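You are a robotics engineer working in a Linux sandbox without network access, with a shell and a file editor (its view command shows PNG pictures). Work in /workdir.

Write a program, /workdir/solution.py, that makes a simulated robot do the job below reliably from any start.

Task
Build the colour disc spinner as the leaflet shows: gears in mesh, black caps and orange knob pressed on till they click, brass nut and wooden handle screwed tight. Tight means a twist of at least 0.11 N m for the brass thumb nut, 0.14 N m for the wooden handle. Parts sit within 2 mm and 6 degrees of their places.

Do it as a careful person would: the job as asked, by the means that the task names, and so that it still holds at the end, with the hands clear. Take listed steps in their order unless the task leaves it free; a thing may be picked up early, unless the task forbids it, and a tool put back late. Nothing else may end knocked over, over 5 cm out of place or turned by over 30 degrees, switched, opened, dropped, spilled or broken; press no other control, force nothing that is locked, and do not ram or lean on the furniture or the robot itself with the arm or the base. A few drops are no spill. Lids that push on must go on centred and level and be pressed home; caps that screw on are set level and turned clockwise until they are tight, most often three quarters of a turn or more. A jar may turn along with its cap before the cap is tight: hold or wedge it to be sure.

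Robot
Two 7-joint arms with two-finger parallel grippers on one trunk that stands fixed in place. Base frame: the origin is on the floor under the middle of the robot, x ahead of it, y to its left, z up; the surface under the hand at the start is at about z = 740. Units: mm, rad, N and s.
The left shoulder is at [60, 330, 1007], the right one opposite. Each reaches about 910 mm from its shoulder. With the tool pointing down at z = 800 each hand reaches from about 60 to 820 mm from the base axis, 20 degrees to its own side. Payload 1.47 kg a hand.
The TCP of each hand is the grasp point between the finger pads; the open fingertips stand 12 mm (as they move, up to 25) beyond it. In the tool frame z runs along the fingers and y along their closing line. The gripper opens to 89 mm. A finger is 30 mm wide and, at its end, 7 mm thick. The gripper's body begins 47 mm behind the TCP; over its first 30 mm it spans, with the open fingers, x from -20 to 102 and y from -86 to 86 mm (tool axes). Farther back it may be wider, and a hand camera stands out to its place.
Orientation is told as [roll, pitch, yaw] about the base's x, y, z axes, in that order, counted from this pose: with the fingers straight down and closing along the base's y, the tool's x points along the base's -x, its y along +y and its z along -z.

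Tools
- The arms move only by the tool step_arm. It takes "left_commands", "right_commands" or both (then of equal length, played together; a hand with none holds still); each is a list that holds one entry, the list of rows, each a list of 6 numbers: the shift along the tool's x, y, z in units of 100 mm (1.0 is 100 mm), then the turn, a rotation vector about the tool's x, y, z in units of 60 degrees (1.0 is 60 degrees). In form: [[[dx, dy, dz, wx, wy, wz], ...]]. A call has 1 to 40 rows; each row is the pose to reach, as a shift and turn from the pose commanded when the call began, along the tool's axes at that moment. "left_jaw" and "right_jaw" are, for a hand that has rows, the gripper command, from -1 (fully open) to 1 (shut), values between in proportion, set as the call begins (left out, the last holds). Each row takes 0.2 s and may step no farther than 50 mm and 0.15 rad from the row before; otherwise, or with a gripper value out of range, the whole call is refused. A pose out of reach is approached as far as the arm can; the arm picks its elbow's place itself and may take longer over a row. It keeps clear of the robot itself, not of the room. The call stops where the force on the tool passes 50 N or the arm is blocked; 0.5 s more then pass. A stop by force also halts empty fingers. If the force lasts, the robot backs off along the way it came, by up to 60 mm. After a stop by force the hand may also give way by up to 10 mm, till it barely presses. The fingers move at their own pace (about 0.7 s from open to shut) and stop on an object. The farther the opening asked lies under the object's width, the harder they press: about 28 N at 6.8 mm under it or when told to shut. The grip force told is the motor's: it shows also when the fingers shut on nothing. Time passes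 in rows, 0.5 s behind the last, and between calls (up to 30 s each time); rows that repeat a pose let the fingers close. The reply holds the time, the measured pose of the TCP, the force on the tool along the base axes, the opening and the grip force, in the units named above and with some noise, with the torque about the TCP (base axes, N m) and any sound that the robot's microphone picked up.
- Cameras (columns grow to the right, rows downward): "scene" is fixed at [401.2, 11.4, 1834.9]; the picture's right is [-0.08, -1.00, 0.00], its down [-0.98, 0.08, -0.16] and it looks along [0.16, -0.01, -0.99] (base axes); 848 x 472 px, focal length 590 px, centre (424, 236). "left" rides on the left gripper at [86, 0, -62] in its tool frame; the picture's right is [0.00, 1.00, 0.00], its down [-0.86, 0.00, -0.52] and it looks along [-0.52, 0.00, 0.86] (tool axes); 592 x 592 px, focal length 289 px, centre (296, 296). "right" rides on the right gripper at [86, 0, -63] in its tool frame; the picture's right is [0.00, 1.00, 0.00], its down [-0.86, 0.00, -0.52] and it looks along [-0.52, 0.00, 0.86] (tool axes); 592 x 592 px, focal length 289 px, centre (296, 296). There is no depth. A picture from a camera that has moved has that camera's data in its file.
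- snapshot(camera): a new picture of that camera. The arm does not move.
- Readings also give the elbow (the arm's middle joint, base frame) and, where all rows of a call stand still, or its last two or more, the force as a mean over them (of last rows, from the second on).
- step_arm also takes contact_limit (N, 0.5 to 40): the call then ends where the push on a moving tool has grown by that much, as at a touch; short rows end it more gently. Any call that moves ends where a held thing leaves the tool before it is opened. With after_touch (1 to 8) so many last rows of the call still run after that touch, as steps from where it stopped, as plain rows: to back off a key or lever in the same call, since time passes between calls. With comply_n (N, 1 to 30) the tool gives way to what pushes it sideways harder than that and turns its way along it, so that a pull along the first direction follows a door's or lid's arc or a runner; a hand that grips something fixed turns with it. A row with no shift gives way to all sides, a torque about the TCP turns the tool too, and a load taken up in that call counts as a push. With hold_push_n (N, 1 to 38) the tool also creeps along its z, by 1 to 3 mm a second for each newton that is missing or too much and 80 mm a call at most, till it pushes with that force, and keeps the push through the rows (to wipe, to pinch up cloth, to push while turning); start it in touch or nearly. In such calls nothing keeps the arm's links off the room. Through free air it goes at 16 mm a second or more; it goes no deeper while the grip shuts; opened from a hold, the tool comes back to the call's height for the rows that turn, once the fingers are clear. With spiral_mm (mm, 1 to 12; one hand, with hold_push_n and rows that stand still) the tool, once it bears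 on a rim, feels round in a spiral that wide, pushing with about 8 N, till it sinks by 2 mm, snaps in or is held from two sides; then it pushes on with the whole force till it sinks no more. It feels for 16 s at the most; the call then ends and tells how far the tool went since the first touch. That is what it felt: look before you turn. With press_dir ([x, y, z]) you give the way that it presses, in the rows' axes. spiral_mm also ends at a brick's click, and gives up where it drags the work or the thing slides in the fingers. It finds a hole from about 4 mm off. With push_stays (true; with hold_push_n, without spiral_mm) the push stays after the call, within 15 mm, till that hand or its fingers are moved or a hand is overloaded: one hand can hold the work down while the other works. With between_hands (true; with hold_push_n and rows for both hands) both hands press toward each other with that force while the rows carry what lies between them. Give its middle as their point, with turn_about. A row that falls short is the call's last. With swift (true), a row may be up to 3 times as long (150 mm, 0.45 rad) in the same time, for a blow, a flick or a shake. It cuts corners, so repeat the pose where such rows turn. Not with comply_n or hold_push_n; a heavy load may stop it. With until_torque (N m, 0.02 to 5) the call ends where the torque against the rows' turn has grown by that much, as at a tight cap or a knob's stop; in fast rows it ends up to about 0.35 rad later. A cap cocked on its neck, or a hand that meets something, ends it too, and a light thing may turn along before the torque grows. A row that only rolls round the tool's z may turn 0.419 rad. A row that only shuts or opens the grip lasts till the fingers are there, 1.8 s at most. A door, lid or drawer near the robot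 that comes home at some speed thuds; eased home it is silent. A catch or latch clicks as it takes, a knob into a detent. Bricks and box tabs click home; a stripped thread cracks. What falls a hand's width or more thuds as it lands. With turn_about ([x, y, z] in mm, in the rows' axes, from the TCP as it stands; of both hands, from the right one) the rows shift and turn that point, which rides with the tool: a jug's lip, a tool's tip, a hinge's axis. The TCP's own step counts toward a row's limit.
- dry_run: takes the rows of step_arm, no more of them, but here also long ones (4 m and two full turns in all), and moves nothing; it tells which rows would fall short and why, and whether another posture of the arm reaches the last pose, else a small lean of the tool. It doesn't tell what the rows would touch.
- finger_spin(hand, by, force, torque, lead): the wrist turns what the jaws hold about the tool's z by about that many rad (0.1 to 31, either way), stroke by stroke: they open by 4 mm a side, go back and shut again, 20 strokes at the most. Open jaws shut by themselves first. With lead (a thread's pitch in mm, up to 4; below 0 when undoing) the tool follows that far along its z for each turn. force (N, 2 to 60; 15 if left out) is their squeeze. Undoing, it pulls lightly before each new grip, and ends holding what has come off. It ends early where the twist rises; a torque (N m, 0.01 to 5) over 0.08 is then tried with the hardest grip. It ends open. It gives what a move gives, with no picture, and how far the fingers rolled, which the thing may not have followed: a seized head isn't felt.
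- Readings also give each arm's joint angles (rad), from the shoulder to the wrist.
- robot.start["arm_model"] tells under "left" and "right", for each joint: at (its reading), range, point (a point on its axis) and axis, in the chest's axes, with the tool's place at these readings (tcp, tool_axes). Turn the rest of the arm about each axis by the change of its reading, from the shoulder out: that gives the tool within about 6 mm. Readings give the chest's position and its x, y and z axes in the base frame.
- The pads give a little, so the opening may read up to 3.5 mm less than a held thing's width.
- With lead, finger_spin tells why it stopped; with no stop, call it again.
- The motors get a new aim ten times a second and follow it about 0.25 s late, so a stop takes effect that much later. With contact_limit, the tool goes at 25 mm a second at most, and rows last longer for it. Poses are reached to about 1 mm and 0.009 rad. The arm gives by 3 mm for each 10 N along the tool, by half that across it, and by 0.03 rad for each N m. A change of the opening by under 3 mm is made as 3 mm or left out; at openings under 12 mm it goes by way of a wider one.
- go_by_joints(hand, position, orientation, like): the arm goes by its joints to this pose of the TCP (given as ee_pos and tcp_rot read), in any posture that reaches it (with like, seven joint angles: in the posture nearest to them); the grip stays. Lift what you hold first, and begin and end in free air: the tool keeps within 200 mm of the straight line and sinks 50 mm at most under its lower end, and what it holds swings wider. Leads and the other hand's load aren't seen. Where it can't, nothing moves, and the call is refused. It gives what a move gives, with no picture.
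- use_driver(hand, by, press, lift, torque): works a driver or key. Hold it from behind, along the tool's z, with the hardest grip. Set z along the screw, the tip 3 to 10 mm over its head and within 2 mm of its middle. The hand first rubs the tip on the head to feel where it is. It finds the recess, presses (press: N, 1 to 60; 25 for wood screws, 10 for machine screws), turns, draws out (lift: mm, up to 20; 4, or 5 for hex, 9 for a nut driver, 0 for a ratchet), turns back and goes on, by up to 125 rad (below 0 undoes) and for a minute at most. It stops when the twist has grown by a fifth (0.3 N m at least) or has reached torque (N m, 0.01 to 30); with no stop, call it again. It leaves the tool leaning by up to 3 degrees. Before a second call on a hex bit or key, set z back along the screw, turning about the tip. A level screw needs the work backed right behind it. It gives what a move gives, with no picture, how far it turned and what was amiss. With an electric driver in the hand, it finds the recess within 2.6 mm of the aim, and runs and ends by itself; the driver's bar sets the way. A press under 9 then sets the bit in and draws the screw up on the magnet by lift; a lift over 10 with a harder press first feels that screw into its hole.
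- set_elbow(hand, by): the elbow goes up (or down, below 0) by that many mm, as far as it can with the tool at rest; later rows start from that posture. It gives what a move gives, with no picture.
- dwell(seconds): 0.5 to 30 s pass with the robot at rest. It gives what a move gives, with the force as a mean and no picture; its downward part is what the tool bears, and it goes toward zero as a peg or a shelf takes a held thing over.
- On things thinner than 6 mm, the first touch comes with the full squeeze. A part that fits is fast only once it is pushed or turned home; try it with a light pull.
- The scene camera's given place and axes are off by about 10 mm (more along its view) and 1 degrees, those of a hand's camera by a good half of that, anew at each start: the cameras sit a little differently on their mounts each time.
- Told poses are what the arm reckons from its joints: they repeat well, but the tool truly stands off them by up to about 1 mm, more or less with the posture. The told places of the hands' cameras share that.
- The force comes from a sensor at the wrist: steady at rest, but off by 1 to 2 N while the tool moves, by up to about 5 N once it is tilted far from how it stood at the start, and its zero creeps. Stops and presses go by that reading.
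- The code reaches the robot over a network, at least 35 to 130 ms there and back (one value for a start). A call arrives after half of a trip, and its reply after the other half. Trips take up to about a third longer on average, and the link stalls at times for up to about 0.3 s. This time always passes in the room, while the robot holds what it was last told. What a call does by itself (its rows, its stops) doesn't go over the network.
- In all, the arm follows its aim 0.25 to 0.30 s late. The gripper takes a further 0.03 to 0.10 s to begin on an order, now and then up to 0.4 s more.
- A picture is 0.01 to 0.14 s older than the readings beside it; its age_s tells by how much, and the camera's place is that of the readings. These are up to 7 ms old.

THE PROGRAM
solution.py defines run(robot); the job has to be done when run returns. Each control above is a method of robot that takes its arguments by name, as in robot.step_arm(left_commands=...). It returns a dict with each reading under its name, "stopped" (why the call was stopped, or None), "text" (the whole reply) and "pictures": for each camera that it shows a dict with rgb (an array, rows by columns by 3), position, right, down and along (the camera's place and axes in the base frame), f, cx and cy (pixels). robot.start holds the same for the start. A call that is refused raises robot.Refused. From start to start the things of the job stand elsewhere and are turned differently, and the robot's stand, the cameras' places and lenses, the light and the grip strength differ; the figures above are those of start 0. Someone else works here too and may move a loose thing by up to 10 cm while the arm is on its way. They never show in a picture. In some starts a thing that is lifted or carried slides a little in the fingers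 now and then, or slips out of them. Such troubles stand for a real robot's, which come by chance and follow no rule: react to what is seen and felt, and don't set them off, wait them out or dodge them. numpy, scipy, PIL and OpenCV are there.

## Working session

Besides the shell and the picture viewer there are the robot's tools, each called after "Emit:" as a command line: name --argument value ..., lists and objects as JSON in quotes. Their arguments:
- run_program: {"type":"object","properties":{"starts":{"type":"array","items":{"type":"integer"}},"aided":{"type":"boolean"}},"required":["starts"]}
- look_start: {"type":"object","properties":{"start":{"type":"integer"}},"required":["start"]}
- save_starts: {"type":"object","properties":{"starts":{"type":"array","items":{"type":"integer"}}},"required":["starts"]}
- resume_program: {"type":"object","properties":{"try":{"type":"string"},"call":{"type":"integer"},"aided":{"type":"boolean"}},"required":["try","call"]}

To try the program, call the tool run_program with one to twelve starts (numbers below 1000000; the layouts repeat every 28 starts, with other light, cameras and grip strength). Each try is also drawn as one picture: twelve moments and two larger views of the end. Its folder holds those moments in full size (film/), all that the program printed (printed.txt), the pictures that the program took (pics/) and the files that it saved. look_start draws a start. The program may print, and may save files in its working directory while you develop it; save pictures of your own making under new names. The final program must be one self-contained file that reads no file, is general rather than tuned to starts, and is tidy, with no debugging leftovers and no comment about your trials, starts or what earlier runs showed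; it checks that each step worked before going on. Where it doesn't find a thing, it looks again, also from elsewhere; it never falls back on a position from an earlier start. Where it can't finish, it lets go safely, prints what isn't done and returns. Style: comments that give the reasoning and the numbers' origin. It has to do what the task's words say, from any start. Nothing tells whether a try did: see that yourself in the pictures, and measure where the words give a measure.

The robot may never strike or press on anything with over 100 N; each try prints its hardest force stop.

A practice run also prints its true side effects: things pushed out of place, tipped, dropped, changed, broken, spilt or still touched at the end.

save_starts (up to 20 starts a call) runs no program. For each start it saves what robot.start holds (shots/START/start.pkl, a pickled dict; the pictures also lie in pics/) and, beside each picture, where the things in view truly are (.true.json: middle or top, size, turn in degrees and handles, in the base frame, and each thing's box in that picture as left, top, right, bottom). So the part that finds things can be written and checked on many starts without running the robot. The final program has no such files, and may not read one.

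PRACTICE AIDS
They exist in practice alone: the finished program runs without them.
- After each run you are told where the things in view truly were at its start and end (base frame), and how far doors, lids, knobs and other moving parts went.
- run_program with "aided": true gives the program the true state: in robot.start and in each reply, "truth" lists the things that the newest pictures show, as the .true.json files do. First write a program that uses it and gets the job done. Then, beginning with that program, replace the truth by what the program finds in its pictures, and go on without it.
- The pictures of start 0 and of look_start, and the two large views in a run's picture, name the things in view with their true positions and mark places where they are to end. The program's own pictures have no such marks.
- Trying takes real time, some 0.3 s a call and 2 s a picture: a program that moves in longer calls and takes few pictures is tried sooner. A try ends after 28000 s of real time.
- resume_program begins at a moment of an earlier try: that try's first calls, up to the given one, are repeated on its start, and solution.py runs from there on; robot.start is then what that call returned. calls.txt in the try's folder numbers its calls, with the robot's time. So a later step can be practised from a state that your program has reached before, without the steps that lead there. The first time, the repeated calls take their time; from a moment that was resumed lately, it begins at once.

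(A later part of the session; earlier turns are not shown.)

```bash
cd /workdir; cat src/50_hand.py src/55_room.py src/60_grasp.py
```

```text
# ---------------------------------------------------------------------------------------------
# Moving a hand
# ---------------------------------------------------------------------------------------------

class Trouble(Exception):
    """A step did not work out; the message says what was seen or felt."""


class NoWay(Trouble):
    """The hand can't get to a pose; it has not moved toward it."""


def attitude(yaw, lean=0.0):
    """Tool axes with the fingers down. At yaw 0 the camera is on the robot's side of the hand;
    lean swings the fingers toward the heading yaw, which lowers the camera (below 0: raises it)."""
    return turn(UP * yaw) @ turn(-Y * lean) @ DOWN


def swing_and_yaw(R):
    """Splits tool axes into a yaw and, after it, the shortest swing away from straight down."""
    lean = swing(-UP, R[:, 2])
    return lean, bearing((turn(-lean) @ R @ DOWN)[:, 0])


class Link:
    """The robot, and its newest readings."""

    def __init__(self, robot):
        self.robot, self.readings, self.clicks = robot, robot.start, 0

    def call(self, name, **arguments):
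        try:
            reply = getattr(self.robot, name)(**arguments)
        except self.robot.Refused as refusal:
            raise Trouble(f"{name} was refused: {refusal}") from refusal
        if "left_ee_pos" in reply:
            self.readings = reply
        self.clicks += sum("snap" in line or "click" in line
                          for line in reply["text"].splitlines() if line.startswith("heard"))
        return reply


class Hand:
    def __init__(self, link, name):
        self.link, self.name, self.side = link, name, 1 if name == "left" else -1
        self.shoulder = vec(60, 330 * self.side, 1007)
        self.mount, self.gains = MOUNT, 1.0
        self.part, self.hold = None, None             # what it carries, and how
        # Rows count from the commanded pose, and the arm settles some 0.3 mm off that, anew at
        # each move. So the commanded pose is tracked (aim), and readings only nudge it.
        self.aim, self.doubt = self.pose, 1.0

    def reading(self, key):
        return np.array(self.link.readings[f"{self.name}_{key}"], float)

    @property
    def pose(self):
        return Pose(self.reading("ee_pos"),
                    Rotation.from_euler("xyz", self.reading("tcp_rot")).as_matrix() @ DOWN)

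    @property
    def gap(self):
        return float(self.reading("finger_gap"))

    @property
    def lost_it(self):
        """The pads give by up to 3.5 mm; fingers that have shut farther are empty."""
        return self.gap < self.hold.width - 5

    def rows(self, poses):
        R = self.aim.R
        return {f"{self.name}_commands": [[
            np.r_[self.aim.local(q.p) / 100, turn_vector(R.T @ q.R) / (60 * DEG)].tolist()
            for q in poses]]}

    def play(self, poses, gap=None, **options):
        """One step_arm call through these poses. Gives why it was stopped, or None."""
        if gap is not None:
            options[f"{self.name}_jaw"] = float(np.clip(1 - 2 * gap / WIDE, -1, 1))
        stopped = self.link.call("step_arm", **self.rows(poses), **options)["stopped"]
        goal, reached = poses[-1], self.pose
        off, askew = reached.p - goal.p, turn_vector(reached.R @ goal.R.T)
        if stopped or "hold_push_n" in options:
            self.aim, self.doubt = reached, 1.0
        elif "out of reach" in self.link.readings["text"] and (norm(off) > 2 or norm(askew) > DEG):
            self.aim, self.doubt, stopped = reached, 1.0, "out of reach"
        elif norm(goal.p - self.aim.p) > 1:
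            self.doubt += (norm(goal.p - self.aim.p) / 150) ** 2 + 0.02
            gain = self.doubt / (self.doubt + 1)
            self.aim, self.doubt = goal.shifted(gain * off).turned(gain * askew), gain
        else:
            self.aim = goal
        return stopped

    def azimuth(self, p):
        return bearing(p - self.shoulder)

    def strain(self, pose):
        """How far the wrist is from the shoulder at this pose (the arm gives 649 mm), and how far
        the last joint is turned (it ends at 175 degrees, where the camera faces the shoulder).
        The wrist's middle lies 247 mm behind the TCP and 76 mm off the tool's axis."""
        x, y, z = (pose.p - self.shoulder) @ pose.R
        return np.hypot(z - 247, np.hypot(x, y) - 76), abs(np.arctan2(y, x))

    def reaches(self, pose):
        """The elbow's place shifts the last joint by up to 20 degrees, less at a stretch. With the
        wrist nearer than 140 mm, the folded arm meets its own shoulder."""
        stretch, roll = self.strain(pose)
        return 140 < stretch < 641 and roll < (165 if stretch > 600 else 155) * DEG

    def path(self, start, goal, step=48.0, wrist=None):
        """Poses on the straight line. The last joint can't pass the yaw at which the camera faces
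        the shoulder, so given that joint's angle at the start (wrist), the yaw goes the way round
        that stays within its range; otherwise it goes the shorter way."""
        (lean0, yaw0), (lean1, yaw1) = swing_and_yaw(start.R), swing_and_yaw(goal.R)
        if wrist is None:
            yaw1 = yaw0 + wrap(yaw1 - yaw0)
        else:
            first = self.azimuth(start.p) + np.pi + self.side * wrist
            middle = self.azimuth(goal.p) + np.pi
            yaw0, yaw1 = first + wrap(yaw0 - first), middle + wrap(yaw1 - middle)
        count = int(np.ceil(max(norm(goal.p - start.p) / step, 1,
                                np.hypot(yaw1 - yaw0, norm(lean1 - lean0)) / 0.1)))
        return [Pose(start.p + (goal.p - start.p) * t,
                     turn(lean0 + (lean1 - lean0) * t) @ attitude(yaw0 + (yaw1 - yaw0) * t))
                for t in np.arange(1, count + 1) / count]

    def follow(self, poses, gap=None, **options):
        """Plays a path of any length, in calls that each turn by less than half a turn."""
        while poses:
            count = 1
            while (count < min(len(poses), 40)
                   and norm(turn_vector(self.aim.R.T @ poses[count].R)) < 2.6):
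                count += 1
            stopped = self.play(poses[:count], gap, **options)
            if stopped:
                return stopped
            poses = poses[count:]
        return None

    def move(self, goal, gap=None, step=48.0, **options):
        return self.follow(self.path(self.aim, goal, step), gap, **options)

    def shift(self, by, gap=None, step=48.0, **options):
        return self.move(self.aim.shifted(by), gap, step, **options)

    def set_gap(self, gap):
        self.play([self.aim], gap)

    def shoot(self):
        picture = self.link.call("snapshot", camera=self.name)["pictures"][self.name]
        return picture, self.pose, self.gap

    def look(self):
        return View(*self.shoot(), self.mount, self.gains)

    def use(self, control, **arguments):
        """A control that moves the arm by itself. Gives why it stopped."""
        stopped = self.link.call(control, hand=self.name, **arguments)["stopped"]
        self.aim, self.doubt = self.pose, 1.0
        return stopped or ""

    @property
    def twist(self):
        """The upper arm's turn: 0 when the elbow is straight over the line from the shoulder to
        the wrist. It creeps from move to move, till the elbow would hang out toward the wall."""
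        return abs(self.reading("joint angles")[2])

    def untwist(self):
        """Puts the elbow back up, with the fingers down and in free air."""
        q, azimuth = self.reading("joint angles"), self.azimuth(self.pose.p)
        roll = wrap(swing_and_yaw(self.pose.R)[1] - azimuth - np.pi)
        like = [-self.side * azimuth, 1.9 - q[3], 0, q[3], 0, np.pi - 1.9, self.side * roll]
        with suppress(Trouble):                       # if it is refused, nothing has moved
            self.use("go_by_joints", position=self.pose.p.tolist(), like=np.float64(like).tolist(),
                     orientation=self.reading("tcp_rot").tolist())


# ---------------------------------------------------------------------------------------------
# Keeping clear of things
# ---------------------------------------------------------------------------------------------

WALL = -690.0                    # the wall at the table's right end can be as near as y = -700


def skin(low, high, spacing):
    """Points all over a box's faces."""
    ticks = [np.linspace(a, b, int(np.ceil((b - a) / spacing)) + 1) for a, b in zip(low, high)]
    points = np.stack(np.meshgrid(*ticks), -1).reshape(-1, 3)
    return points[((points == low) | (points == high)).any(1)]


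@cache
def hand_cloud(gap):
    """Patches of points in the tool frame: on the gripper, its camera, the small box that stands
    out on the side opposite to the camera, and the wrist."""
    boxes = gripper_boxes(gap)
    cloud = [skin(low, high, 4 if high[2] > -10 else 7 if low[2] > -60 else 12)
             for low, high in zip(boxes.low, boxes.high)]
    return cloud + [skin(vec(38, -25, -115), vec(106, 25, -47), 10),
                    skin(vec(-55, -18, -117), vec(-38, 18, -79), 7),
                    skin(vec(-48, -48, -300), vec(48, 48, -160), 16)]


def part_cloud(kind, grip):
    """The same for a part that is held at the pose grip in the tool frame."""
    if kind is BASE:
        return [grip @ skin(vec(x, -60, 0), vec(x + 58, 60, PLATE), 10)
                for x in range(-145, 145, 58)]
    return [grip @ kind.shape.hull]


def clearance(pose, cloud, things, enough=20.0):
    """The least distance from a cloud at this pose to the table, the wall and these things, if
    it is under enough."""
    patches = [pose @ points for points in cloud]
    low, high = np.array([p.min(0) for p in patches]), np.array([p.max(0) for p in patches])
    least = min(enough, low[:, 2].min() - TABLE, low[:, 1].min() - WALL)
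    for thing in things:
        for i in np.flatnonzero(thing.distance((low + high) / 2) - norm(high - low) / 2 < least):
            least = min(least, thing.distance(patches[i]).min())
    return least


def lowest(pose, cloud):
    """How high the lowest point of a cloud at this pose is over the table."""
    return min((pose @ points)[:, 2].min() for points in cloud) - TABLE


def route(hand, goal, cloud, things, floor):
    """A path through free air: straight if that is clear, else up, over and down, as low as may
    be, and drawing back from the leaflet to turn. A long way is flown at least floor mm over the
    table. None if there is no path."""
    start, wrist = hand.aim, hand.reading("joint angles")[6]
    margin = min(clearance(p, cloud, things, 13) for p in (start, goal)) - 1
    way = flat(goal.p - start.p)
    up, over = (p.shifted(UP * max(floor - lowest(p, cloud), 0) * (norm(way) > 80))
                for p in (start, goal))
    # Where the hand begins and ends its turn, counted from these two poses.
    detours = [(0 * X, 0 * X), (way, 0 * X), (0 * X, -way)]
    detours += [(-a * back * X, -b * back * X)
                for back in (70, 150) for a, b in ((1, 0), (0, 1), (1, 1))]
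    # At the end of its reach the arm can't rise straight, and has to draw back as it goes up.
    corners = (up, over), (start, goal)
    for rise, ends, detour in product((0, 25, 55, 100, 160, 230), corners, detours):
        level = min(up.p[2], over.p[2]) + rise
        first, last = (Pose(at_height(p.p + by, max(p.p[2], level)), p.R)
                       for p, by in zip((up, over), detour))
        stops = [start, ends[0], first, last, ends[1], goal]
        legs = [(a, b, wrist if a is first else None) for a, b in zip(stops, stops[1:])
                if a is first or norm(a.p - b.p) > 1]
        fine = [p for a, b, w in legs for p in hand.path(a, b, 15, w)]
        if (all(hand.strain(p)[0] < max(644, hand.strain(start)[0] + 1) for p in fine)
                and all(clearance(p, cloud, near(things, p.p), margin) >= margin for p in fine)):
            # The arm lags by a row and would cut corners, so it rests for a row at each.
            return [p for a, b, w in legs
                    for p in hand.path(a, b, 30 if w is None else 48, w) + [b]]
    return None


# ---------------------------------------------------------------------------------------------
# Choosing how to take a part
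# ---------------------------------------------------------------------------------------------

LEANS = -70 * DEG, 35 * DEG      # beyond these, the gripper's body or the camera nears the table


class Hold:
    """How a part sits between the pads, and what can be done with it so.
    grip: the part's pose in the tool frame. lean: the hand's lean to set it down at; None if it
    can go straight onto the base. cost: 10 for each time it is still to be set down, and less
    than that for a poor hold."""

    def __init__(self, grip, width, lean, cost):
        self.grip, self.width, self.lean, self.cost = grip, width, lean, cost
        self.tries = 0

    def give_up(self):
        """The part is to be set down on the table, upright unless it was to be turned anyway."""
        if self.lean is None:
            slant = np.arctan2(self.grip.axis[0], -self.grip.axis[2])
            self.lean = np.clip(-slant, *LEANS)


def set_down(kind, grip, width, slant):
    """The lean at which to set down a part whose top points slant away from the tool's back,
    toward the camera, and the cost of that. None if no lean will do."""
    topples = np.arctan2(kind.footprint[1], kind.height / 2)    # the tilt at which it falls over
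    lying = kind.tilts[1] * DEG if len(kind.tilts) > 1 else np.nan
    share = 0.6 if kind.deck else 0.4    # let go within this share of that, it settles on its face
    for tilt, times in ((0, 1), (lying, 2), (-lying, 2), (np.pi, 3)):
        lean = np.clip(wrap(tilt - slant), *LEANS)
        askew, up = abs(wrap(tilt - slant - lean)), attitude(0, lean)[2]
        if (askew < share * (np.pi / 2 - topples if times == 2 else topples)
                and (fingertips(width) @ up).min() > (grip @ kind.shape.hull @ up).min() + 1):
            return lean, 10 * times + 8 * askew
    return None


def fingertips(gap):
    return np.array([(x, s * (gap / 2 + y), pad_end(gap) + 0.8)
                     for x in (-16, 0, 16) for y in (0, 7.5) for s in (1, -1)])


def on_pad(points, width):
    """How far points lie within the pad's outline, whose corners are cut off."""
    x, depth = np.abs(points[..., 0]), pad_end(width) - points[..., 2]
    return np.minimum(np.minimum(15 - x, depth), (depth + 12 - x) / np.sqrt(2))


PAD_PLACES = [(x, depth) for x in (0, -4, 4, -8, 8, -11, 11, -13.5, 13.5)
              for depth in (0.5, 1.5, 2.5, 3.5, 5, 6.5, 8, 10, 12)]


@cache
def side_holds(kind, section, degrees):
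    """Holds on a round section of a part, with its axis at this slant in the plane of the pads."""
    (width, low, high), slant, holds = section, degrees * DEG, []
    R, length = turn(-Y * slant) @ DOWN, min(high - low, 24)
    for middle in np.unique(np.linspace(low + length / 2, high - length / 2, 3)):
        for x, depth in PAD_PLACES:
            grip = Pose(vec(x, 0, pad_end(width) - depth) - R[:, 2] * middle, R)
            within = on_pad(grip @ (np.arange(low + 0.5, high)[:, None] * UP), width)
            contact = np.clip(within / 4, 0, 1).sum()       # mm of line; its outer 4 mm count less
            if contact < 3 or within.max() < 2.4:
                continue
            cost = 20 / min(contact, 20) + abs(x) / 10 + 2 * (middle < kind.height / 3)
            # A part that is screwed on has to lie on the tool's axis.
            if (degrees == 0 and middle - depth - 0.8 > kind.grip_from + 1.5
                    and abs(x) <= (0 if kind in (HANDLE, NUT) else 8)):
                holds.append(Hold(grip, width, None, cost + abs(x) / 4 - middle / 30))
            elif way := set_down(kind, grip, width, slant):
                holds.append(Hold(grip, width, way[0], cost + way[1]))
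    return holds


def end_holds(kind, lean):
    """Holds on a lying part's two ends."""
    R, holds = turn(-X * np.pi / 2), []
    for x, depth in PAD_PLACES:
        middle = vec(x, 0, pad_end(kind.height) - depth)
        within, up = on_pad(middle, kind.height), attitude(0, lean)[2]
        foot = middle @ up - kind.grip_width / 2
        if within > 1 and (fingertips(kind.height) @ up).min() > foot + 1:
            grip = Pose(middle - R @ kind.middle, R)
            holds.append(Hold(grip, kind.height, lean, 22 + 6 / min(within, 6)))
    return holds


def ways_to_take(part):
    """(tool pose, hold) for all the ways in which the hand could come at a part from above."""
    kind, poses = part.kind, [part.pose]
    if kind in (WHITE, GREY):                               # either end may go first
        poses.append(part.pose.turned(np.pi * part.pose.R[:, 0], part.middle))
    for pose in poses:
        standing = abs(pose.axis[2]) > 0.9
        level = unit(np.cross(pose.axis, X if standing else UP))
        for spin in range(0, 360, 15) if standing else [*range(-30, 31, 15), *range(150, 211, 15)]:
            closing = turn(pose.axis * spin * DEG) @ level
            frame = Pose(pose.p, np.c_[np.cross(closing, pose.axis), closing, pose.axis])
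            for degrees in range(-175, 181, 5):
                R = frame.R @ DOWN @ turn(Y * degrees * DEG)
                if R[2, 2] < -np.cos(56 * DEG):
                    yield from ((Pose(frame.p - R @ h.grip.p, R), h) for section in kind.sections
                                for h in side_holds(kind, section, degrees))
    if not kind.period and abs(part.pose.axis[2]) < 0.75:
        for pose in (part.pose, part.pose.turned(np.pi * part.pose.R[:, 0], part.middle)):
            down = unit(pose.axis[2] * pose.axis - UP)
            for lean in np.arange(-45, 31, 15) * DEG:
                R = np.c_[np.cross(pose.axis, down), pose.axis, down] @ turn(Y * -lean)
                yield from ((Pose(pose.p - R @ h.grip.p, R), h) for h in end_holds(kind, lean))


def retreat(pose):
    """The way up that runs between the pads."""
    closing = pose.R[:, 1]
    return unit(UP - closing * closing[2])


def repeats(pose, failed):
    """How many of the failed tool poses lie within 40 mm and 22 degrees of this one."""
    return sum(norm(p.p - pose.p) < 40 and np.trace(p.R.T @ pose.R) > 2.85 for p in failed)


def choose_grasp(hand, part, things, failed=()):
    """The best (tool pose, hold, opening) to take a part with, or None. failed: tool poses that
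    did not work."""
    ways = list(ways_to_take(part))
    close, around = near(things, part.middle, 70), near(things, part.middle)
    if not ways:
        return None
    tips = np.array([pose @ fingertips(hold.width + 6) for pose, hold in ways])
    free = np.min([tips[..., 2] - TABLE] + [t.distance(tips) for t in close], (0, 2)) > 0.6
    ranked = []
    for pose, hold in (way for way, ok in zip(ways, free) if ok):
        cost = hold.cost + 4 * angle_between(pose.axis, -UP) ** 2 + 6 * abs(pose.R[2, 1])
        cost += 8 * repeats(pose, failed)
        ranked.append((cost, pose, hold))
    best, least = None, np.inf
    for cost, pose, hold in sorted(ranked, key=lambda r: r[0]):
        if cost > least:
            break
        back = retreat(pose)
        if not (hand.reaches(pose) and hand.reaches(pose.shifted(45 * back))
                and clearance(pose, hand_cloud(hold.width + 2), around, 1) > 0.6):
            continue
        for gap in (min(hold.width + extra, WIDE) for extra in (14, 10, 6)):
            # Heights are well known, so the fingers may come near what is below them.
            room = clearance(pose, hand_cloud(gap), around, 1)
            if room > 0.6:
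                room = min(clearance(pose.shifted(d * back), hand_cloud(gap), around, 5)
                           for d in (4.5, 15, 30, 45))
            total = cost + 0.4 * (5 - room) ** 2 + max(hand.strain(pose)[1] - 120 * DEG, 0)
            if room > 1.2 and total < least:
                best, least = (pose, hold, gap), total
    return best
```

```bash
cd /workdir; sed -n 1,330p src/80_job.py
```

```text
# ---------------------------------------------------------------------------------------------
# The job
# ---------------------------------------------------------------------------------------------

# The leaflet's steps: the part, its pin (None: the crank pin), and the height of its underside
# over the base's when it is home.
STEPS = [(HANDLE, STUD, PLATE), (GREY, AXLE1, PLATE), (WHITE, AXLE2, PLATE), (WHITE, AXLE3, PLATE),
         (YELLOW, AXLE2, 32), (GREEN, AXLE3, 32), (RED, AXLE1, 42), (CAP, AXLE1, 63),
         (CAP, AXLE2, 63), (KNOB, None, 50.5), (DISC, AXLE3, 79.5), (NUT, AXLE3, 95)]
PIN_NAMES = {STUD: "the stud", AXLE1: "the first axle", AXLE2: "the middle axle",
             AXLE3: "the long axle", None: "the crank pin"}
# Pitch (M8 and M6 threads) and the twist to reach: some 40 % over what the task calls tight.
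THREADS = {HANDLE: (1.25, 0.2), NUT: (1.0, 0.16)}
MATES = {GREEN: YELLOW, RED: YELLOW, KNOB: RED, DISC: GREEN}    # whose turn a part has to follow


def upright(grip, spot, yaw, spin=None, period=0.0):
    """The tool pose, near this yaw, that holds a part upright with its underside at a spot and,
    if given, with the part's own yaw at spin (give or take its period)."""
    R = attitude(yaw)
    R = turn(swing(R @ grip.axis, UP)) @ R
    if spin is not None:
        R = turn(UP * wrap(spin - bearing(R @ grip.R[:, 0]), period)) @ R
    return Pose(spot - R @ grip.p, R)


class Job(Bench):
    def __init__(self, robot):
        super().__init__(robot)
        self.failed = []         # tool poses of the present step that did not work
        self.staged = []         # where it set parts down; after three times, others are tried
        self.pushed = []         # where boards or the tray stood before each push
        self.placed = None       # (hand, part, fast): let go at its pin, and not yet checked

    # ---- Taking hold and letting go ----

    def close_on(self, hand, part, pose, hold):
        """Goes down to a grasp, shuts the fingers and checks that the part is between them."""
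        if hand.move(pose, step=4, contact_limit=5):
            short = norm(hand.pose.p - pose.p)
            if short > 2:
                raise Trouble(f"the fingers met something {short:.0f} mm short of the grasp")
            hand.shift(0.7 * UP)
        hand.set_gap(0)
        gap = hand.gap
        if abs(gap - hold.width) > 3.5:
            hand.set_gap(min(max(gap, hold.width) + 6, WIDE))
            raise Trouble(f"the fingers shut to {gap:.0f} mm instead of {hold.width:.0f} mm")
        grip = hold.grip.shifted(hand.pose.local(pose.p) * (1, 0, 1))
        hand.part, hand.hold = part, Hold(grip, hold.width, hold.lean, hold.cost)
        self.things.remove(part)
        part.mounted, part.tries = False, 0

    @contextmanager
    def trying(self, pose):
        """Notes a pose at which there was trouble, so that the next try takes another."""
        try:
            yield
        except Trouble:
            self.failed.append(pose)
            raise

    def let_go(self, hand, spare=14):
        """Opens the fingers and notes the part where the hand left it."""
        part, hold = hand.part, hand.hold
        part.pose, hand.part = hand.pose @ hold.grip, None
        self.things.append(part)
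        hand.set_gap(min(hold.width + spare, WIDE))
        return part

    def stand_down(self, hand, pose, floor=CRUISE):
        """Lowers what the hand carries till the table takes it, at about this pose."""
        self.fly(hand, pose.shifted(30 * UP), floor=floor)
        hand.move(pose.shifted(-8 * UP), step=2.5, contact_limit=3)
        self.check_grip(hand)
        part = self.let_go(hand)
        self.rise(hand, (part.pose @ part.kind.shape.hull)[:, 2].max() - TABLE + 20)

    @staticmethod
    def check_grip(hand):
        if hand.lost_it:
            raise Trouble("it slipped out of the fingers")

    # ---- The base ----

    def carry_base(self):
        """Brings the base to the bare strip in front of the robot, where both hands reach it at
        any yaw. It is taken by its two short axles, which flank its middle."""
        hand = self.holder or self.take_base()
        cloud = part_cloud(BASE, Pose([0, 0, 0]))
        # As far from the table's edge as leaves 60 mm for the fingers behind it.
        places = [Pose([x, 0, TABLE], turn(UP * np.pi / 2)) for x in (400, 385, 370, 345, 320, 295)]
        place = max(places, key=lambda p: clearance(p.shifted((60, 0, 3)), cloud, self.things, 3))
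        self.stand_down(hand, place @ hand.hold.grip.inverse(), floor=0)
        self.base.pose = Pose(at_height(self.base.pose.p, TABLE), turn(UP * self.base.pose.yaw))
        if not self.refit_base([hand.look()], reach=9):
            self.stale = True

    def take_base(self):
        base, width = self.base, AXLE2 - AXLE1 + 10
        # With the fingertips 43 mm up, the gripper's links pass over the long axle.
        middle = vec((AXLE1 + AXLE2) / 2, 0, 43 + pad_end(width))
        grips = [Pose(middle, attitude(yaw)).inverse() for yaw in (np.pi / 2, -np.pi / 2)]

        def merit(hand, grip):
            pose = base.pose @ grip.inverse()
            return (100 * (hand.reaches(pose) and hand.reaches(pose.shifted(45 * UP)))
                    + clearance(pose, hand_cloud(85), self.besides(base), 25)
                    - hand.strain(pose)[0] / 50 - hand.strain(pose)[1]
                    - 10 * repeats(pose, self.failed))

        hand, grip = max(((h, g) for h in self.hands for g in grips), key=lambda way: merit(*way))
        with self.trying(base.pose @ grip.inverse()):
            self.fly(hand, (base.pose @ grip.inverse()).shifted(45 * UP), 85)
            if not self.refit_base([hand.look()], reach=6):
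                self.stale = True
                raise Trouble("it isn't where it was")
            pose = base.pose @ grip.inverse()
            hand.move(pose.shifted(35 * UP))
            self.close_on(hand, base, pose, Hold(grip, width, None, 0))
        hand.shift(35 * UP, step=7)                   # clear of the boards and of what lies flat
        self.check_grip(hand)
        return hand

    # ---- Loose parts ----

    def pick(self, part):
        """Takes a loose part in the best way there is; False if there is none."""
        hands = self.hands_for(part.middle)
        part.tries += 1
        if part.tries > 4:
            self.refute(part, f"what looks like it at {part.middle.round()} can't be taken")
        self.inspect(hands[0], part)
        for hand in hands:
            if grasp := choose_grasp(hand, part, self.things, self.failed):
                with self.trying(grasp[0]):
                    self.take(hand, part, *grasp)
                hand.shift(45 * retreat(grasp[0]), step=10)
                self.check_grip(hand)
                return True
        return False

    def take(self, hand, part, pose, hold, gap):
        back = retreat(pose)
        if part.kind.period:     # the hold doesn't say where the teeth are
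            hold = Hold(pose.inverse() @ part.pose, hold.width, hold.lean, hold.cost)
        self.fly(hand, pose.shifted(45 * back), gap)
        others = in_front(self.besides(part), part.middle)
        seen = refine(part.kind, part.pose, [hand.look()], others, part.propped)
        shift = seen.middle - part.middle
        if seen.score < 0.2 or norm(shift) > 4:
            raise Trouble("it doesn't look as expected from over the grasp")
        if not part.propped:     # else one picture can't tell a shift from a rise
            pose = pose.shifted(flat(shift))
        hand.move(pose.shifted(35 * back))
        self.close_on(hand, part, pose, hold)

    def stage(self, hand, aside=0):
        """Sets a part down on the bare table, stood up or turned, to be taken anew. The fingers
        point toward the robot's middle, which keeps the wrist off the table and off its stops.
        aside: how much farther out to put a part whose turn hasn't come."""
        kind, grip = hand.part.kind, hand.hold.grip
        R = attitude(80 * DEG * hand.side, hand.hold.lean)
        cloud = self.cloud(hand, hand.hold.width + 14)
        offset = at_height(R @ (grip @ kind.middle), (grip @ kind.shape.hull @ R[2]).min())
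        spots = [vec(x, (y + aside) * hand.side, TABLE)
                 for y in (260, 310, 360) for x in (370, 325, 280)]
        # To stand a lying part up, the hand needs room for its camera beyond the part's top.
        room = 155 if abs(R[2] @ grip.axis) < 0.7 else 90

        def merit(spot):
            pose = Pose(spot - offset, R)
            return (min([room] + [t.distance(spot + 8 * UP) for t in self.things]) / 6
                    + clearance(pose.shifted(15 * UP), cloud, self.things, 12)
                    - 4 * repeats(pose, self.failed)
                    - 4 * sum(norm(spot - used) < 1 for used in self.staged[2:]))

        self.staged.append(max(spots, key=merit))
        pose = Pose(self.staged[-1] - offset, R)
        with self.trying(pose):
            self.stand_down(hand, pose)

    def make_room(self, part):
        """Clears away a thing that keeps the fingers from a part, if possible one whose going
        frees it: another part is taken up, a board or the tray is pushed aside."""
        hand, hull = self.hands_for(part.middle)[0], part.pose @ part.kind.shape.hull

        def movable(thing):
            if thing.kind in (BOARD, TRAY):
                return thing.outside(part.middle) > -10 and self.leeway(thing) > 8
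            return (thing.kind in KIT and not thing.mounted
                    and choose_grasp(hand, thing, self.things))

        around = [t for t in self.besides(part) if t.distance(hull).min() < 25]
        blockers = [t for t in around if movable(t)]
        if not blockers:
            shirts = [t for t in around if t.kind is SHIRT]
            if not shirts:
                self.refute(part, "the fingers can't get at it")
            return self.things.remove(shirts[0])      # its outline is unsure, and cloth gives way
        blocker = min(blockers, key=lambda t: (not choose_grasp(hand, part, self.besides(t)),
                                               -self.leeway(t), t.distance(hull).min()))
        if blocker.kind not in KIT:
            self.push_away(hand, blocker, part.middle)
        elif not self.pick(blocker):
            raise Trouble(f"the {blocker.kind.name} is in the way")
        return None

    def leeway(self, slab):
        """How far a board or the tray may be pushed next. All its pushes, three at most, stay well
        under the 50 mm that the task allows."""
        moved = [d for p in self.pushed if (d := norm(slab.pose.p - p)) < 60]
        return min(22, 42 - max(moved, default=0)) * (len(moved) < 3)

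    def push_away(self, hand, slab, spot):
        """Pushes a board or the tray away from a spot, with shut fingers on the edge that faces
        it. Fingers that lean away from the shoulder reach farther."""
        local, halves = slab.pose.local(spot), slab.kind.footprint[:2]
        i = np.argmax(np.abs(local[:2]) - halves)
        out, along = slab.pose.R[:, i] * np.sign(local[i]), slab.pose.R[:, 1 - i]
        edge = slab.pose.p + out * halves[i] + UP * (slab.kind.height - 9)
        cloud, leans = hand_cloud(0), heading(hand.azimuth(edge) - np.pi / 2) * DEG
        axes = [turn(leans * lean) @ attitude(bearing(along) + yaw)
                for lean in (0, 10, 20) for yaw in (0, np.pi)]
        poses = [Pose(edge + out * away + along * aside - R[:, 2] * pad_end(0), R)
                 for aside in range(-80, 81, 10) for away in (12, 15, 18) for R in axes]

        def merit(pose):         # things count singly, as the soft cloth may have to be brushed
            if not hand.reaches(pose.shifted(45 * UP)):
                return -np.inf
            room = sum(clearance(pose, cloud, [t], 3) for t in near(self.things, edge, 200))
            swept = clearance(pose.shifted(-26 * out), cloud, self.besides(slab), 0)
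            return (room + swept / 10 - norm(pose.p - edge) / 60 - angle_between(pose.axis, -UP)
                    - 2 * repeats(pose, self.failed))

        pose = max(poses, key=merit)
        gap = min(slab.distance(pose @ points).min() for points in cloud)
        way = gap + self.leeway(slab)
        with self.trying(pose):
            self.fly(hand, pose.shifted(45 * UP), 0)
            if hand.move(pose, step=3, contact_limit=5) and hand.pose.p[2] > pose.p[2] + 4:
                raise Trouble(f"the fingers don't fit beside the {slab.kind.name}")
        self.pushed.append(slab.pose.p)
        self.stale = True
        hand.shift(-way * out, step=3, contact_limit=15)
        slab.pose = slab.pose.shifted(-out * max((pose.p - hand.pose.p) @ out - gap, 0))
        hand.shift(3 * out)
        self.rise(hand, CRUISE)

    # ---- Mounting ----

    def part(self, kind):
        return next(t for t in self.mounted if t.kind is kind)

    def pin(self, x):
        """The top of a pin."""
        if x is None:
            return self.part(RED).pose @ vec(CRANK, 0, 22)
        return self.base.pose @ vec(x, 0, TOP[x])

    def spin(self, kind):
        """The yaw at which a part drops into its mate; None if any will do. Gears mesh when, on
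        the line between their axles, one is as far past a tooth as the other is short of a gap."""
        if kind is DISC:
            return self.part(GREEN).pose.yaw
        if kind not in (GREEN, RED):
            return None
        toward = self.base.pose.yaw + np.pi * (kind is RED)
        (mate_teeth, mate_phase), (own_teeth, own_phase) = (
            ((24, 0), (12, np.pi / 12)) if kind is GREEN else ((12, np.pi / 12), (30, 0)))
        past = (toward - self.part(YELLOW).pose.yaw - mate_phase) * mate_teeth
        return toward + np.pi - own_phase + (past - np.pi) / own_teeth

    def over_pin(self, hand, x, z, yaw):
        kind = hand.part.kind
        return upright(hand.hold.grip, at_height(self.pin(x), z), yaw, self.spin(kind), kind.period)

    def lookout(self, hand, x, yaw):
        """A pose near a pin from which the camera sees its top past the part in the hand."""
        pose = self.over_pin(hand, x, self.pin(x)[2] + 14, yaw)
        pose = pose.shifted(-flat(pose.R[:, 0]) * min(hand.part.kind.footprint[:2]))
        while clearance(pose, self.cloud(hand), self.things, 10) < 10:
            pose = pose.shifted(5 * UP)
        return pose

    def choose_yaw(self, hand, x, z):
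        """The hand's yaw that leaves the most room around a pin, with its last joint well off its
        stops. The crank is to point across the base, away from the caps and the handle; its pin
        shows best from outside, against the gear's face."""
        kind, cloud = hand.part.kind, hand_cloud(round(hand.hold.width + 10))
        around = near(self.things, self.pin(x), 200)

        def merit(yaw):
            pose = self.over_pin(hand, x, z + 3, yaw)
            crank = (pose @ hand.hold.grip if kind is not KNOB else self.part(RED).pose).R[:, 0]
            return (clearance(pose, cloud, around, 8) - 100 * (not hand.reaches(pose))
                    - hand.strain(pose)[1] - 2 * repeats(pose, self.failed)
                    - 5 * abs(crank @ self.base.pose.R[:, 0]) * (kind is RED)
                    - 3 * angle_between(crank, pose.R[:, 0]) * (kind is KNOB))

        return max(np.arange(0, 360, 12) * DEG, key=merit)

    def refit_grip(self, hand, view):
        """Finds how the part sits in the fingers now. One picture tells distance poorly, so only
        its shift across the line of sight counts. Half a millimetre of that can be the grasp's
        error to the side; the rest is a slide along the pads, where its weight pulls."""
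        kind, hold = hand.part.kind, hand.hold
        held, pivot, closing = view.tool @ hold.grip, UP * (kind.grip_to - 4), view.tool.R[:, 1]
        sight = unit(held @ pivot - view.camera.p)
        across = unit(np.cross(closing, sight))
        spins = [held.turned(held.axis * a * DEG) for a in ((0, -3, 3) if kind.period else (0,))]
        found = search(kind.shape, spins, grid((16, 3, 0), 0.7)[:, :2] @ [UP, sight], [view])
        free = 0.05 if kind.period else 1e-3
        result = max((fit(kind.shape, pose, [view], [2, 0.2, 2, free, 0.004, free], (2, 1.5, 1), (),
                          np.c_[across, closing, sight], pivot) for pose in spins + found),
                     key=lambda f: f.score)
        if result.score < 0.25:
            hold.give_up()
            raise Trouble("it doesn't sit in the fingers as it was taken")
        seen, side = result.pose @ pivot - held @ pivot, unit(flat(across))
        aside = side * np.clip((seen @ across) * (across @ side), -0.5, 0.5)
        rise = (seen - aside) @ across / across[2]
        spare = pad_end(hold.width) - (hold.grip @ (UP * kind.grip_to))[2] - 5
        hold.grip = view.tool.inverse() @ result.pose.shifted(
            aside + rise * UP + closing * (seen @ closing) - seen)
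        if not -max(spare, 2.5) < rise < 2.5:         # the pads should keep 5 mm of it
            hold.give_up()
            raise Trouble(f"it has slid by {abs(rise):.0f} mm in the fingers")
```

```bash
cd /workdir; sed -n 330,620p src/80_job.py; cat dev/data.py dev/py; ls; ls -d */037* */*/037* 2>/dev/null
```

```text
            raise Trouble(f"it has slid by {abs(rise):.0f} mm in the fingers")

    def refit_mounted(self, part, view, others, heights):
        """Fits the height and turn of a part on its pin. heights: the rises to try."""
        kind = part.kind
        pitch = TWINS.get(kind, (kind.period, 1))[0]
        spins = np.arange(-pitch / 2, pitch / 2 + 1e-6, 1.2 / kind.footprint[0])
        starts = [part.pose.turned(UP * a) for a in spins]
        found = search(kind.shape, starts, np.outer(heights, UP), [view], 2, others, kind.colours)
        spread = [0.3, 0.3, 2 if len(heights) > 1 else 0.1, 0.005, 0.005, 0.1]
        result = max((fit(kind.shape, pose, [view], spread, others=others)
                      for pose in found), key=lambda f: f.score)
        result.pose = untwin(kind, result.pose, [view], others)
        return result

    def aim_at(self, hand, x, yaw):
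        """Sees the part, the pin and the part's mate in one picture, so that the errors of the
        arm and the camera mostly cancel."""
        kind, expected = hand.part.kind, self.pin(x)
        self.fly(hand, self.lookout(hand, x, yaw))
        self.check_grip(hand)
        view = hand.look()
        self.refit_grip(hand, view)
        held = [(kind.shape, view.tool @ hand.hold.grip)]
        if not self.refit_base([view], held, 4.5):
            hand.hold.give_up()
            self.stale = True
            raise Trouble("the base isn't where it was")
        if kind in MATES:
            mate = self.part(MATES[kind])
            others = in_front(self.besides(mate), mate.middle) + held
            result = self.refit_mounted(mate, view, others, [0])
            if result.score < 0.25 or kind is KNOB and not find_crank(result.pose, [view], others):
                raise Trouble(f"the {mate.kind.name} isn't seen well enough")
            mate.pose = result.pose
        if norm(self.pin(x) - expected) > 10:
            raise Trouble("its pin has moved")

    def slide_on(self, hand, x, yaw, z, near_enough):
        """Lowers the part along its pin till its underside is at z. Bores leave 0.2 mm of play and
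        the arm lands 0.5 mm off, so where the part catches on an edge, the hand rubs it round in
        widening circles under a push of 4 N, which is too light to drag the base."""
        for radius in (0.6, 1.1, 1.6, 2.1, None):
            lack = (hand.pose @ hand.hold.grip).p[2] - z
            hand.shift(-(lack + 2) * UP, step=2.5, contact_limit=3)
            height = (hand.pose @ hand.hold.grip).p[2]
            if height - z < near_enough or hand.lost_it:
                return
            if radius is None:
                raise Trouble(f"it catches {height - z:.0f} mm over its place")
            centred = self.over_pin(hand, x, height, yaw)
            twist = radius / 12 * bool(hand.part.kind.period)       # for teeth and the square
            rub = [centred.turned(UP * twist * np.sin(2 * a), self.pin(x))
                   .shifted(radius * heading(a)) for a in np.arange(13) * np.pi / 6]
            hand.play(rub + [centred], hold_push_n=4)

    def press(self, hand, clicks):
        """Presses a cap or the knob home, and tells whether it clicked. The pads hold it up to
        about 20 N; for more the shut fingers press on its top."""
        for force in (10, 15):
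            if self.link.clicks == clicks:
                hand.play([hand.aim] * 7, hold_push_n=force)
        part = self.let_go(hand, 10)
        if self.link.clicks == clicks:
            top = part.pose @ (UP * part.kind.height)
            self.rise(hand, top[2] - TABLE + 12)
            hand.move(Pose(top + UP * (pad_end(0) + 6), hand.aim.R), 0)
            hand.set_gap(0)
            hand.shift(-15 * UP, step=2, contact_limit=3)
            for force in (20, 32):
                if self.link.clicks == clicks:
                    hand.play([hand.aim] * 8, hold_push_n=force)
        return self.link.clicks > clicks

    def screw(self, hand):
        """Turns the handle or the nut clockwise, and tells whether the wrist felt the twist that
        makes it tight. A call turns it by some 18 rad, and the nut needs 37."""
        lead, torque = THREADS[hand.part.kind]
        self.things.append(hand.part)                 # the strokes end open
        hand.part = None
        for _ in range(5):
            stopped = hand.use("finger_spin", by=28, force=15, torque=torque, lead=lead)
            if "torque asked for" in stopped or "hold nothing" in stopped:
                break
        hand.set_gap(hand.hold.width + 14)
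        return "torque asked for" in stopped

    def fasten(self, hand, x, seat, clicks):
        """Screws, presses or just leaves a part that is down on its pin, and goes up from it."""
        part = hand.part
        if hand.lost_it or not part.kind.bore:
            self.let_go(hand, 10)
            fast = not part.kind.bore or self.link.clicks > clicks
        else:
            part.pose = hand.pose @ hand.hold.grip
            fast = self.screw(hand) if part.kind in THREADS else self.press(hand, clicks)
        part.pose = Pose(at_height(self.pin(x), TABLE + seat), turn(UP * part.pose.yaw))
        part.mounted, self.placed = True, (hand, part, fast)
        self.rise(hand, max(self.pin(x)[2] - TABLE + 8, seat + part.kind.height + 15))

    def mount(self, hand, x, seat):
        kind, hold, clicks = hand.part.kind, hand.hold, self.link.clicks
        hold.tries += 1
        if hold.tries > 2:       # it may be upside down, or sit askew where that doesn't show
            return hold.give_up()
        # The long axle would meet the gripper's body, 47 mm behind the TCP, before a short spacer
        # is down. That is let go a little higher, and slides the rest by itself.
        low = max(TABLE + seat, self.pin(x)[2] + 6 - 47 - hold.grip.p[2])
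        yaw = self.choose_yaw(hand, x, low)
        with self.trying(self.over_pin(hand, x, low, yaw)):
            self.aim_at(hand, x, yaw)
            top, height = self.pin(x)[2], (hand.aim @ hold.grip).p[2]
            hand.move(self.over_pin(hand, x, max(height, top + 10), yaw), step=20)
            hand.move(self.over_pin(hand, x, top + 3, yaw), step=8)
            self.check_grip(hand)
            # A thread takes hold soon after the pin's tip; a click is the last millimetre.
            self.slide_on(hand, x, yaw, low,
                          top - low - 3 if kind in THREADS else 3 if kind.bore else 2)
        return self.fasten(hand, x, seat, clicks)

    def confirm(self, x, seat):
        """Tells whether the part that was let go last is on its pin, down on its seat and fast.
        One that is there but not home is taken off again."""
        hand, part, fast = self.placed
        kind, yaw, sights = part.kind, swing_and_yaw(hand.aim.R)[1], []
        if fast and kind in (CAP, KNOB):              # it clicks nowhere but home
            self.placed = None
            return True
        for aside in (0, 100, -100):
            view = self.look_at(hand, part.middle, kind.footprint[0], yaw + aside * DEG)
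            if not self.refit_base([view], reach=9):
                self.stale = True
                raise Trouble("the base isn't where it was")
            part.pose = Pose(at_height(self.pin(x), self.base.pose.p[2] + seat), part.pose.R)
            rises = np.arange(-1, self.pin(x)[2] - part.pose.p[2] + 3)
            others = in_front(self.besides(part), part.middle)
            result = self.refit_mounted(part, view, others, rises)
            high = result.pose.p[2] - part.pose.p[2]
            if result.score > (0.45 if kind.deck else 0.25):    # wheels score 0.7, others 0.4
                sights.append((abs(high), result.pose))
                if abs(high) < 1.3:
                    break
        self.placed = None
        if not sights and not (fast and kind.bore):
            self.things.remove(part)
            self.stale = True
            raise Trouble(f"it isn't to be seen on {PIN_NAMES[x]}")
        high, pose = min(sights, key=lambda sight: sight[0], default=(0, part.pose))
        if fast and high < 2:
            part.pose = Pose(part.pose.p, turn(UP * pose.yaw))
            return True
        part.pose, self.placed = pose, (hand, part, fast)
        print(f"{kind.name}: it sits {high:.1f} mm high" + " and isn't fast" * (not fast))
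        self.take_off(hand, part, x, seat)
        return False

    def take_off(self, hand, part, x, seat):
        """Draws a part off its pin for another try. If a light pull doesn't free it, it has taken
        hold after all, and is driven home from there."""
        grasp = choose_grasp(hand, part, self.things, self.failed)
        if not grasp:
            raise Trouble("the fingers can't get at it")
        with self.trying(grasp[0]):
            self.take(hand, part, *grasp)
        self.placed = None
        if hand.shift(6 * UP, step=2, contact_limit=4):
            hand.shift(-10 * UP, step=2, contact_limit=3)
            self.fasten(hand, x, seat, -1)
        else:
            self.rise(hand, TOP[AXLE3] + 10)

    # ---- Going through the steps ----

    def attempt(self, name, action):
        """Repeats an action till it reports that its step is done. After any trouble, which
        includes a fit that breaks down on too little data (ValueError), the hands go straight up,
        and the next round starts from what is then known."""
        self.failed, self.refuted, self.staged, troubles = [], [], [], 0
        for _ in range(80):
            try:
                if action():
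                    return
            except (Trouble, ValueError) as trouble:
                print(f"{name}: {trouble}")
                troubles += 1
                self.recover()
                if troubles >= 20:
                    break
        raise Trouble(f"{name} could not be done")

    def recover(self):
        """Lifts the hands. A part that was lost is first sought right under where it fell."""
        for hand in self.hands:
            if hand.part and hand.lost_it:
                pose = hand.pose @ hand.hold.grip
                hand.part.pose = Pose(at_height(pose.p, TABLE), turn(UP * pose.yaw))
                self.things.append(hand.part)
                hand.part, self.stale = None, True
            self.rise(hand, TOP[AXLE3] + 10)

    @property
    def holder(self):
        return next((hand for hand in self.hands if hand.part), None)

    def ready_base(self):
        """One round of work on the first step: find the base, or bring it near."""
        if self.stale and not self.holder:
            self.survey()
        elif self.holder or self.base.pose.p[0] > 430:
            self.carry_base()
        else:
            return True
        return False

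    def advance(self, kind, x, seat):
        """One round of work on a step: find the part, take it, turn it the right way up, mount it
        or check it."""
        hand = self.holder
        if hand and hand.part.kind is not kind:       # it was only in the way
            hand.hold.give_up()
            self.stage(hand, aside=190)
        elif hand and hand.hold.lean is not None:
            self.stage(hand)
        elif hand:
            self.mount(hand, x, seat)
        elif self.stale or not (self.placed or self.loose(kind)):
            self.survey(None if self.placed else kind)
            if not (self.placed or self.loose(kind)):
                raise Trouble("it is nowhere to be seen")
        elif self.placed:
            return self.confirm(x, seat)
        else:
            part = min(self.loose(kind), key=lambda t: (t.score < FAIR, t.middle[0]))
            if not self.pick(part):
                self.make_room(part)
        return False

    def leave(self):
        """Sets down what is still held, and takes the hands away."""
        hand = self.holder
        if hand and hand.part is self.base:
            hand.shift(-(lowest(hand.aim, self.cloud(hand)) + 5) * UP, step=3, contact_limit=4)
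            self.let_go(hand)
        elif hand:
            hand.hold.give_up()
            self.stage(hand)
        for hand in self.hands:
            self.rise(hand, TOP[AXLE3] + 20)
        for hand in self.hands:
            self.park(hand)

    def look_over(self):
        """Takes the hands to where they see the spinner from both ends, well clear of it. Gives
        the parts that should show from there and don't."""
        views = []
        for hand in self.hands:
            self.travel(hand, Pose(at_height(self.base.pose.p, 900) + 270 * hand.side * Y,
                                   attitude(-90 * DEG * hand.side, 10 * DEG)), WIDE)
            views.append(hand.look())
        self.refit_base(views)
        return [part for part in self.mounted if not self.shows(part, views)]

    def shows(self, part, views):
        """Whether a part is where it was mounted. Parts in view score 0.25 or more; the
        spacers are mostly hidden under their gears."""
        shape, others = part.kind.shape, in_front(self.besides(part), part.middle)
        in_view = sum(len(shape.edges(part.pose, view, others)[0]) for view in views) > 40
        spread = [0.5, 0.5, 0.5, 0.01, 0.01, 0.1]
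        return not in_view or fit(shape, part.pose, views, spread, others=others).score > 0.2


def run(robot):
    job = Job(robot)
    to_do = [("base", job.ready_base)]
    to_do += [(f"{step[0].name} on {PIN_NAMES[step[1]]}", partial(job.advance, *step))
              for step in STEPS]
    try:
        for hand in job.hands:
            hand.untwist()
        while to_do:
            job.attempt(*to_do[0])
            to_do.pop(0)
    except Trouble as trouble:
        print(f"Stopped: {trouble}. Not done: {', '.join(name for name, _ in to_do)}.")
    try:
        job.leave()
        if not to_do:
            unseen = ", ".join(part.kind.name for part in job.look_over())
            print(f"Not to be seen in its place: {unseen}." if unseen else "The spinner is built.")
    except Trouble as trouble:
        print(f"The hands could not be put away: {trouble}")
import sys,os,pickle,glob,json,time
os.environ['OPENBLAS_NUM_THREADS']='1'
sys.path.insert(0,'/workdir/dev')
from full import *
np.set_printoptions(precision=2,suppress=True,linewidth=200)
def rundir(k): return glob.glob(f'/workdir/runs/00[678]_start{k}')[0]
def load(f): return pickle.load(open(f,'rb'))
def mk(p,mount,gains=1.0): 
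    v=View(p,Pose(p['p'],p['R']),p['gap'],mount,gains); v.raw=p['rgb']; v.hand=p['hand']; v.truth=p.get('truth'); return v
_M='/workdir/tmp/mounts.pkl'
MOUNTS=load(_M) if os.path.exists(_M) else {}
def survey_pics(k,h): return [load(f'{rundir(k)}/s_{h}_{i}.pkl') for i in range(6)]
def survey(k):
    out=[]
    for h in('left','right'):
        ps=survey_pics(k,h)[1:];g=white_balance(ps);out+=[mk(p,MOUNTS[k,h],g) for p in ps]
    return out
def truth0(k): return json.load(open(f'/workdir/shots/{k}/pics/000_scene.true.json'))['things']
def montage(ims,cols,out='/workdir/tmp/s.png'):
    h=max(m.shape[0] for m in ims);w=max(m.shape[1] for m in ims)
    W=np.zeros(((len(ims)+cols-1)//cols*h,cols*w,3),'u1')
    for i,m in enumerate(ims): W[i//cols*h:i//cols*h+m.shape[0],i%cols*w:i%cols*w+m.shape[1]]=m
    cv2.imwrite(out,W[:,:,::-1])
def crop(v,p,half,size,text=None,pts=None,gamma=1):
    u=v.project(np.array(p,float)); s=size/(2*half)
    A=np.array([[-s,0,size/2+s*u[0]],[0,-s,size/2+s*u[1]]])
    m=cv2.warpAffine(np.asarray(v.raw,'u1'),A,(size,size),flags=cv2.INTER_CUBIC)
    if gamma!=1: m=(255*(m/255.)**gamma).astype('u1')
    if pts is not None:
        for P,col in pts:
            for q in v.project(P)@A[:,:2].T+A[:,2]: cv2.circle(m,(int(round(q[0]*4)),int(round(q[1]*4))),3,col,-1,cv2.LINE_AA,2)
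    if text: cv2.putText(m,text,(1,10),0,.38,(0,255,255),1)
    return m
def campose(j): return Pose(j['position'],Rotation.from_matrix(np.array([j['right'],j['down'],j['along']]).T).as_matrix())
def _nom(h):
    ps=survey_pics(0,h); M=[Pose(p['p'],p['R']).inverse()@campose(p) for p in ps]
    return Pose(np.mean([m.p for m in M],0),Rotation.from_matrix([m.R for m in M]).mean().as_matrix())
NOM={h:_nom(h) for h in('left','right')}
def frompng(f,mount,gap):
    j=json.load(open(f[:-4]+'.json'));h='left' if 'left' in f else 'right';j['rgb']=cv2.imread(f)[:,:,::-1].copy()
    v=View(j,campose(j)@NOM[h].inverse(),gap,mount);v.raw=j['rgb'];v.hand=h;return v
def lastrun(k=None): return sorted(glob.glob('/workdir/runs/*_start'+('*' if k is None else str(k))))[-1]
KINDS={'white':WHITE,'grey':GREY,'cap':CAP,'knob':KNOB,'nut':NUT,'handle':HANDLE,'yellow':YELLOW,'red':RED,'green':GREEN,'rainbow':DISC,'base':BASE}
def kindof(name):
    if 'board' in name: return None
    for k,K in KINDS.items():
        if k in name.split(): return K
def truths(k):
    """truth per thing, last seen in survey"""
    return truth0(k)
TRUTH=load('/workdir/tmp/truths.pkl')
def tr(k,name): return [t for t in TRUTH[k] if name in t['name']]
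def kindof(name):
    if 'board' in name: return BOARD
    if 'tray' in name: return TRAY
    if 'shirt' in name: return SHIRT
    if 'leaflet' in name: return LEAFLET
    for k,K in KINDS.items():
        if k in name.split(): return K
def tks(k,K): return [t for t in TRUTH[k] if kindof(t['name']) is K]
def pmap(f,ks):
    from multiprocessing import Pool
    cv2.setNumThreads(1)
    with Pool(2) as p:
        for s in p.imap(f,ks): 
            if s: print(s,flush=True)
ALLK={K.name:K for K in(*KINDS.values(),BOARD,TRAY,SHIRT,LEAFLET)}
def furn(k): return [Thing(ALLK[n],Pose(p,R)) for n,p,R in load(f'/workdir/tmp/furn{k}.pkl')]
def err(k,t):
    q=min(tks(k,t.kind),key=lambda q:norm(t.middle-q['centre']))
    tl=t.pose.tilt/DEG;e=tl-q['tilt']
    if t.kind in(WHITE,GREY): e=min(tl,180-tl)-min(q['tilt'],180-q['tilt'])
    return norm(t.middle-q['centre']),e,q
def things(f): return [Thing(ALLK[n],Pose(p,R)) for n,p,R in load(f)]
def overlay(t,V,half,size,n=3,text=''):
    c=t.middle;vs=sorted([v for v in V if v.sees(c[None],-5)[0]],key=lambda v:norm(v.camera.p-c))[:n]
    return [crop(v,c,half,size,text,[(t.kind.shape.edges(t.pose,v)[0],(255,0,255))]) for v in (vs*n)[:n]]
class FakeLink:
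    readings={f'{h}_{k}':v for h,s in(('left',1),('right',-1)) for k,v in dict(ee_pos=[330,450*s,1000],tcp_rot=[0,0,2.6*s],finger_gap=88.8).items()}
    readings.update({'left_joint angles':[0]*7,'right_joint angles':[0]*7})
FL,FR=Hand(FakeLink,'left'),Hand(FakeLink,'right')
def vload(run,n):
    d=load(f'/workdir/runs/{run}/v{n:03d}.pkl'); d['rgb']=cv2.imdecode(d['png'],1); return d
def vw(run,n,mount=None):
    d=vload(run,n); v=View(d,Pose(d['p'],d['R']),d['gap'],mount or Pose(*d['mount']),d['gains']); v.raw=d['rgb']; v.d=d; v.truth=d['truth']; v.hand=d['hand']; v.ctx=d['ctx']
    v.things=[]
    for n_,p,R,m,pr in d['things']:
        t=Thing(ALLK[n_],Pose(p,R),1,pr); t.mounted=m; v.things.append(t)
    v.held=d['held'] and (ALLK[d['held'][0]],Pose(*d['held'][1:]))
    return v
def nviews(run): return len(glob.glob(f'/workdir/runs/{run}/v*.pkl'))
def runs(prefix): return sorted((os.path.basename(r) for r in glob.glob(f'/workdir/runs/{prefix}_start*')),key=lambda r:(r[:3],int(r.split('start')[1])))
def full(v,ts=None):
    m=v.raw.copy()
    for sh,P in ts if ts is not None else [(t.kind.shape,t.pose) for t in v.things]+([(v.held[0].shape,v.tool@v.held[1])] if v.held else []):
        if (v.camera.local(P.p))[2]<20: continue
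        for q in v.project(sh.edges(P,v)[0]): cv2.circle(m,(int(round(q[0])),int(round(q[1]))),0,(255,0,255),-1)
    return m
#!/bin/bash
cd /workdir; bash dev/build.sh; OPENBLAS_NUM_THREADS=1 PYTHONPATH=/workdir/dev:$PYTHONPATH timeout ${T:-500} python "$@"
__pycache__
dev
pics
runs
shots
solution.py
src
start0
tmp
runs/037_start235
runs/037_start238
runs/037_start239
runs/037_start243
runs/037_start245
runs/037_start246
runs/037_start249
runs/037_start251
runs/037_start252
```

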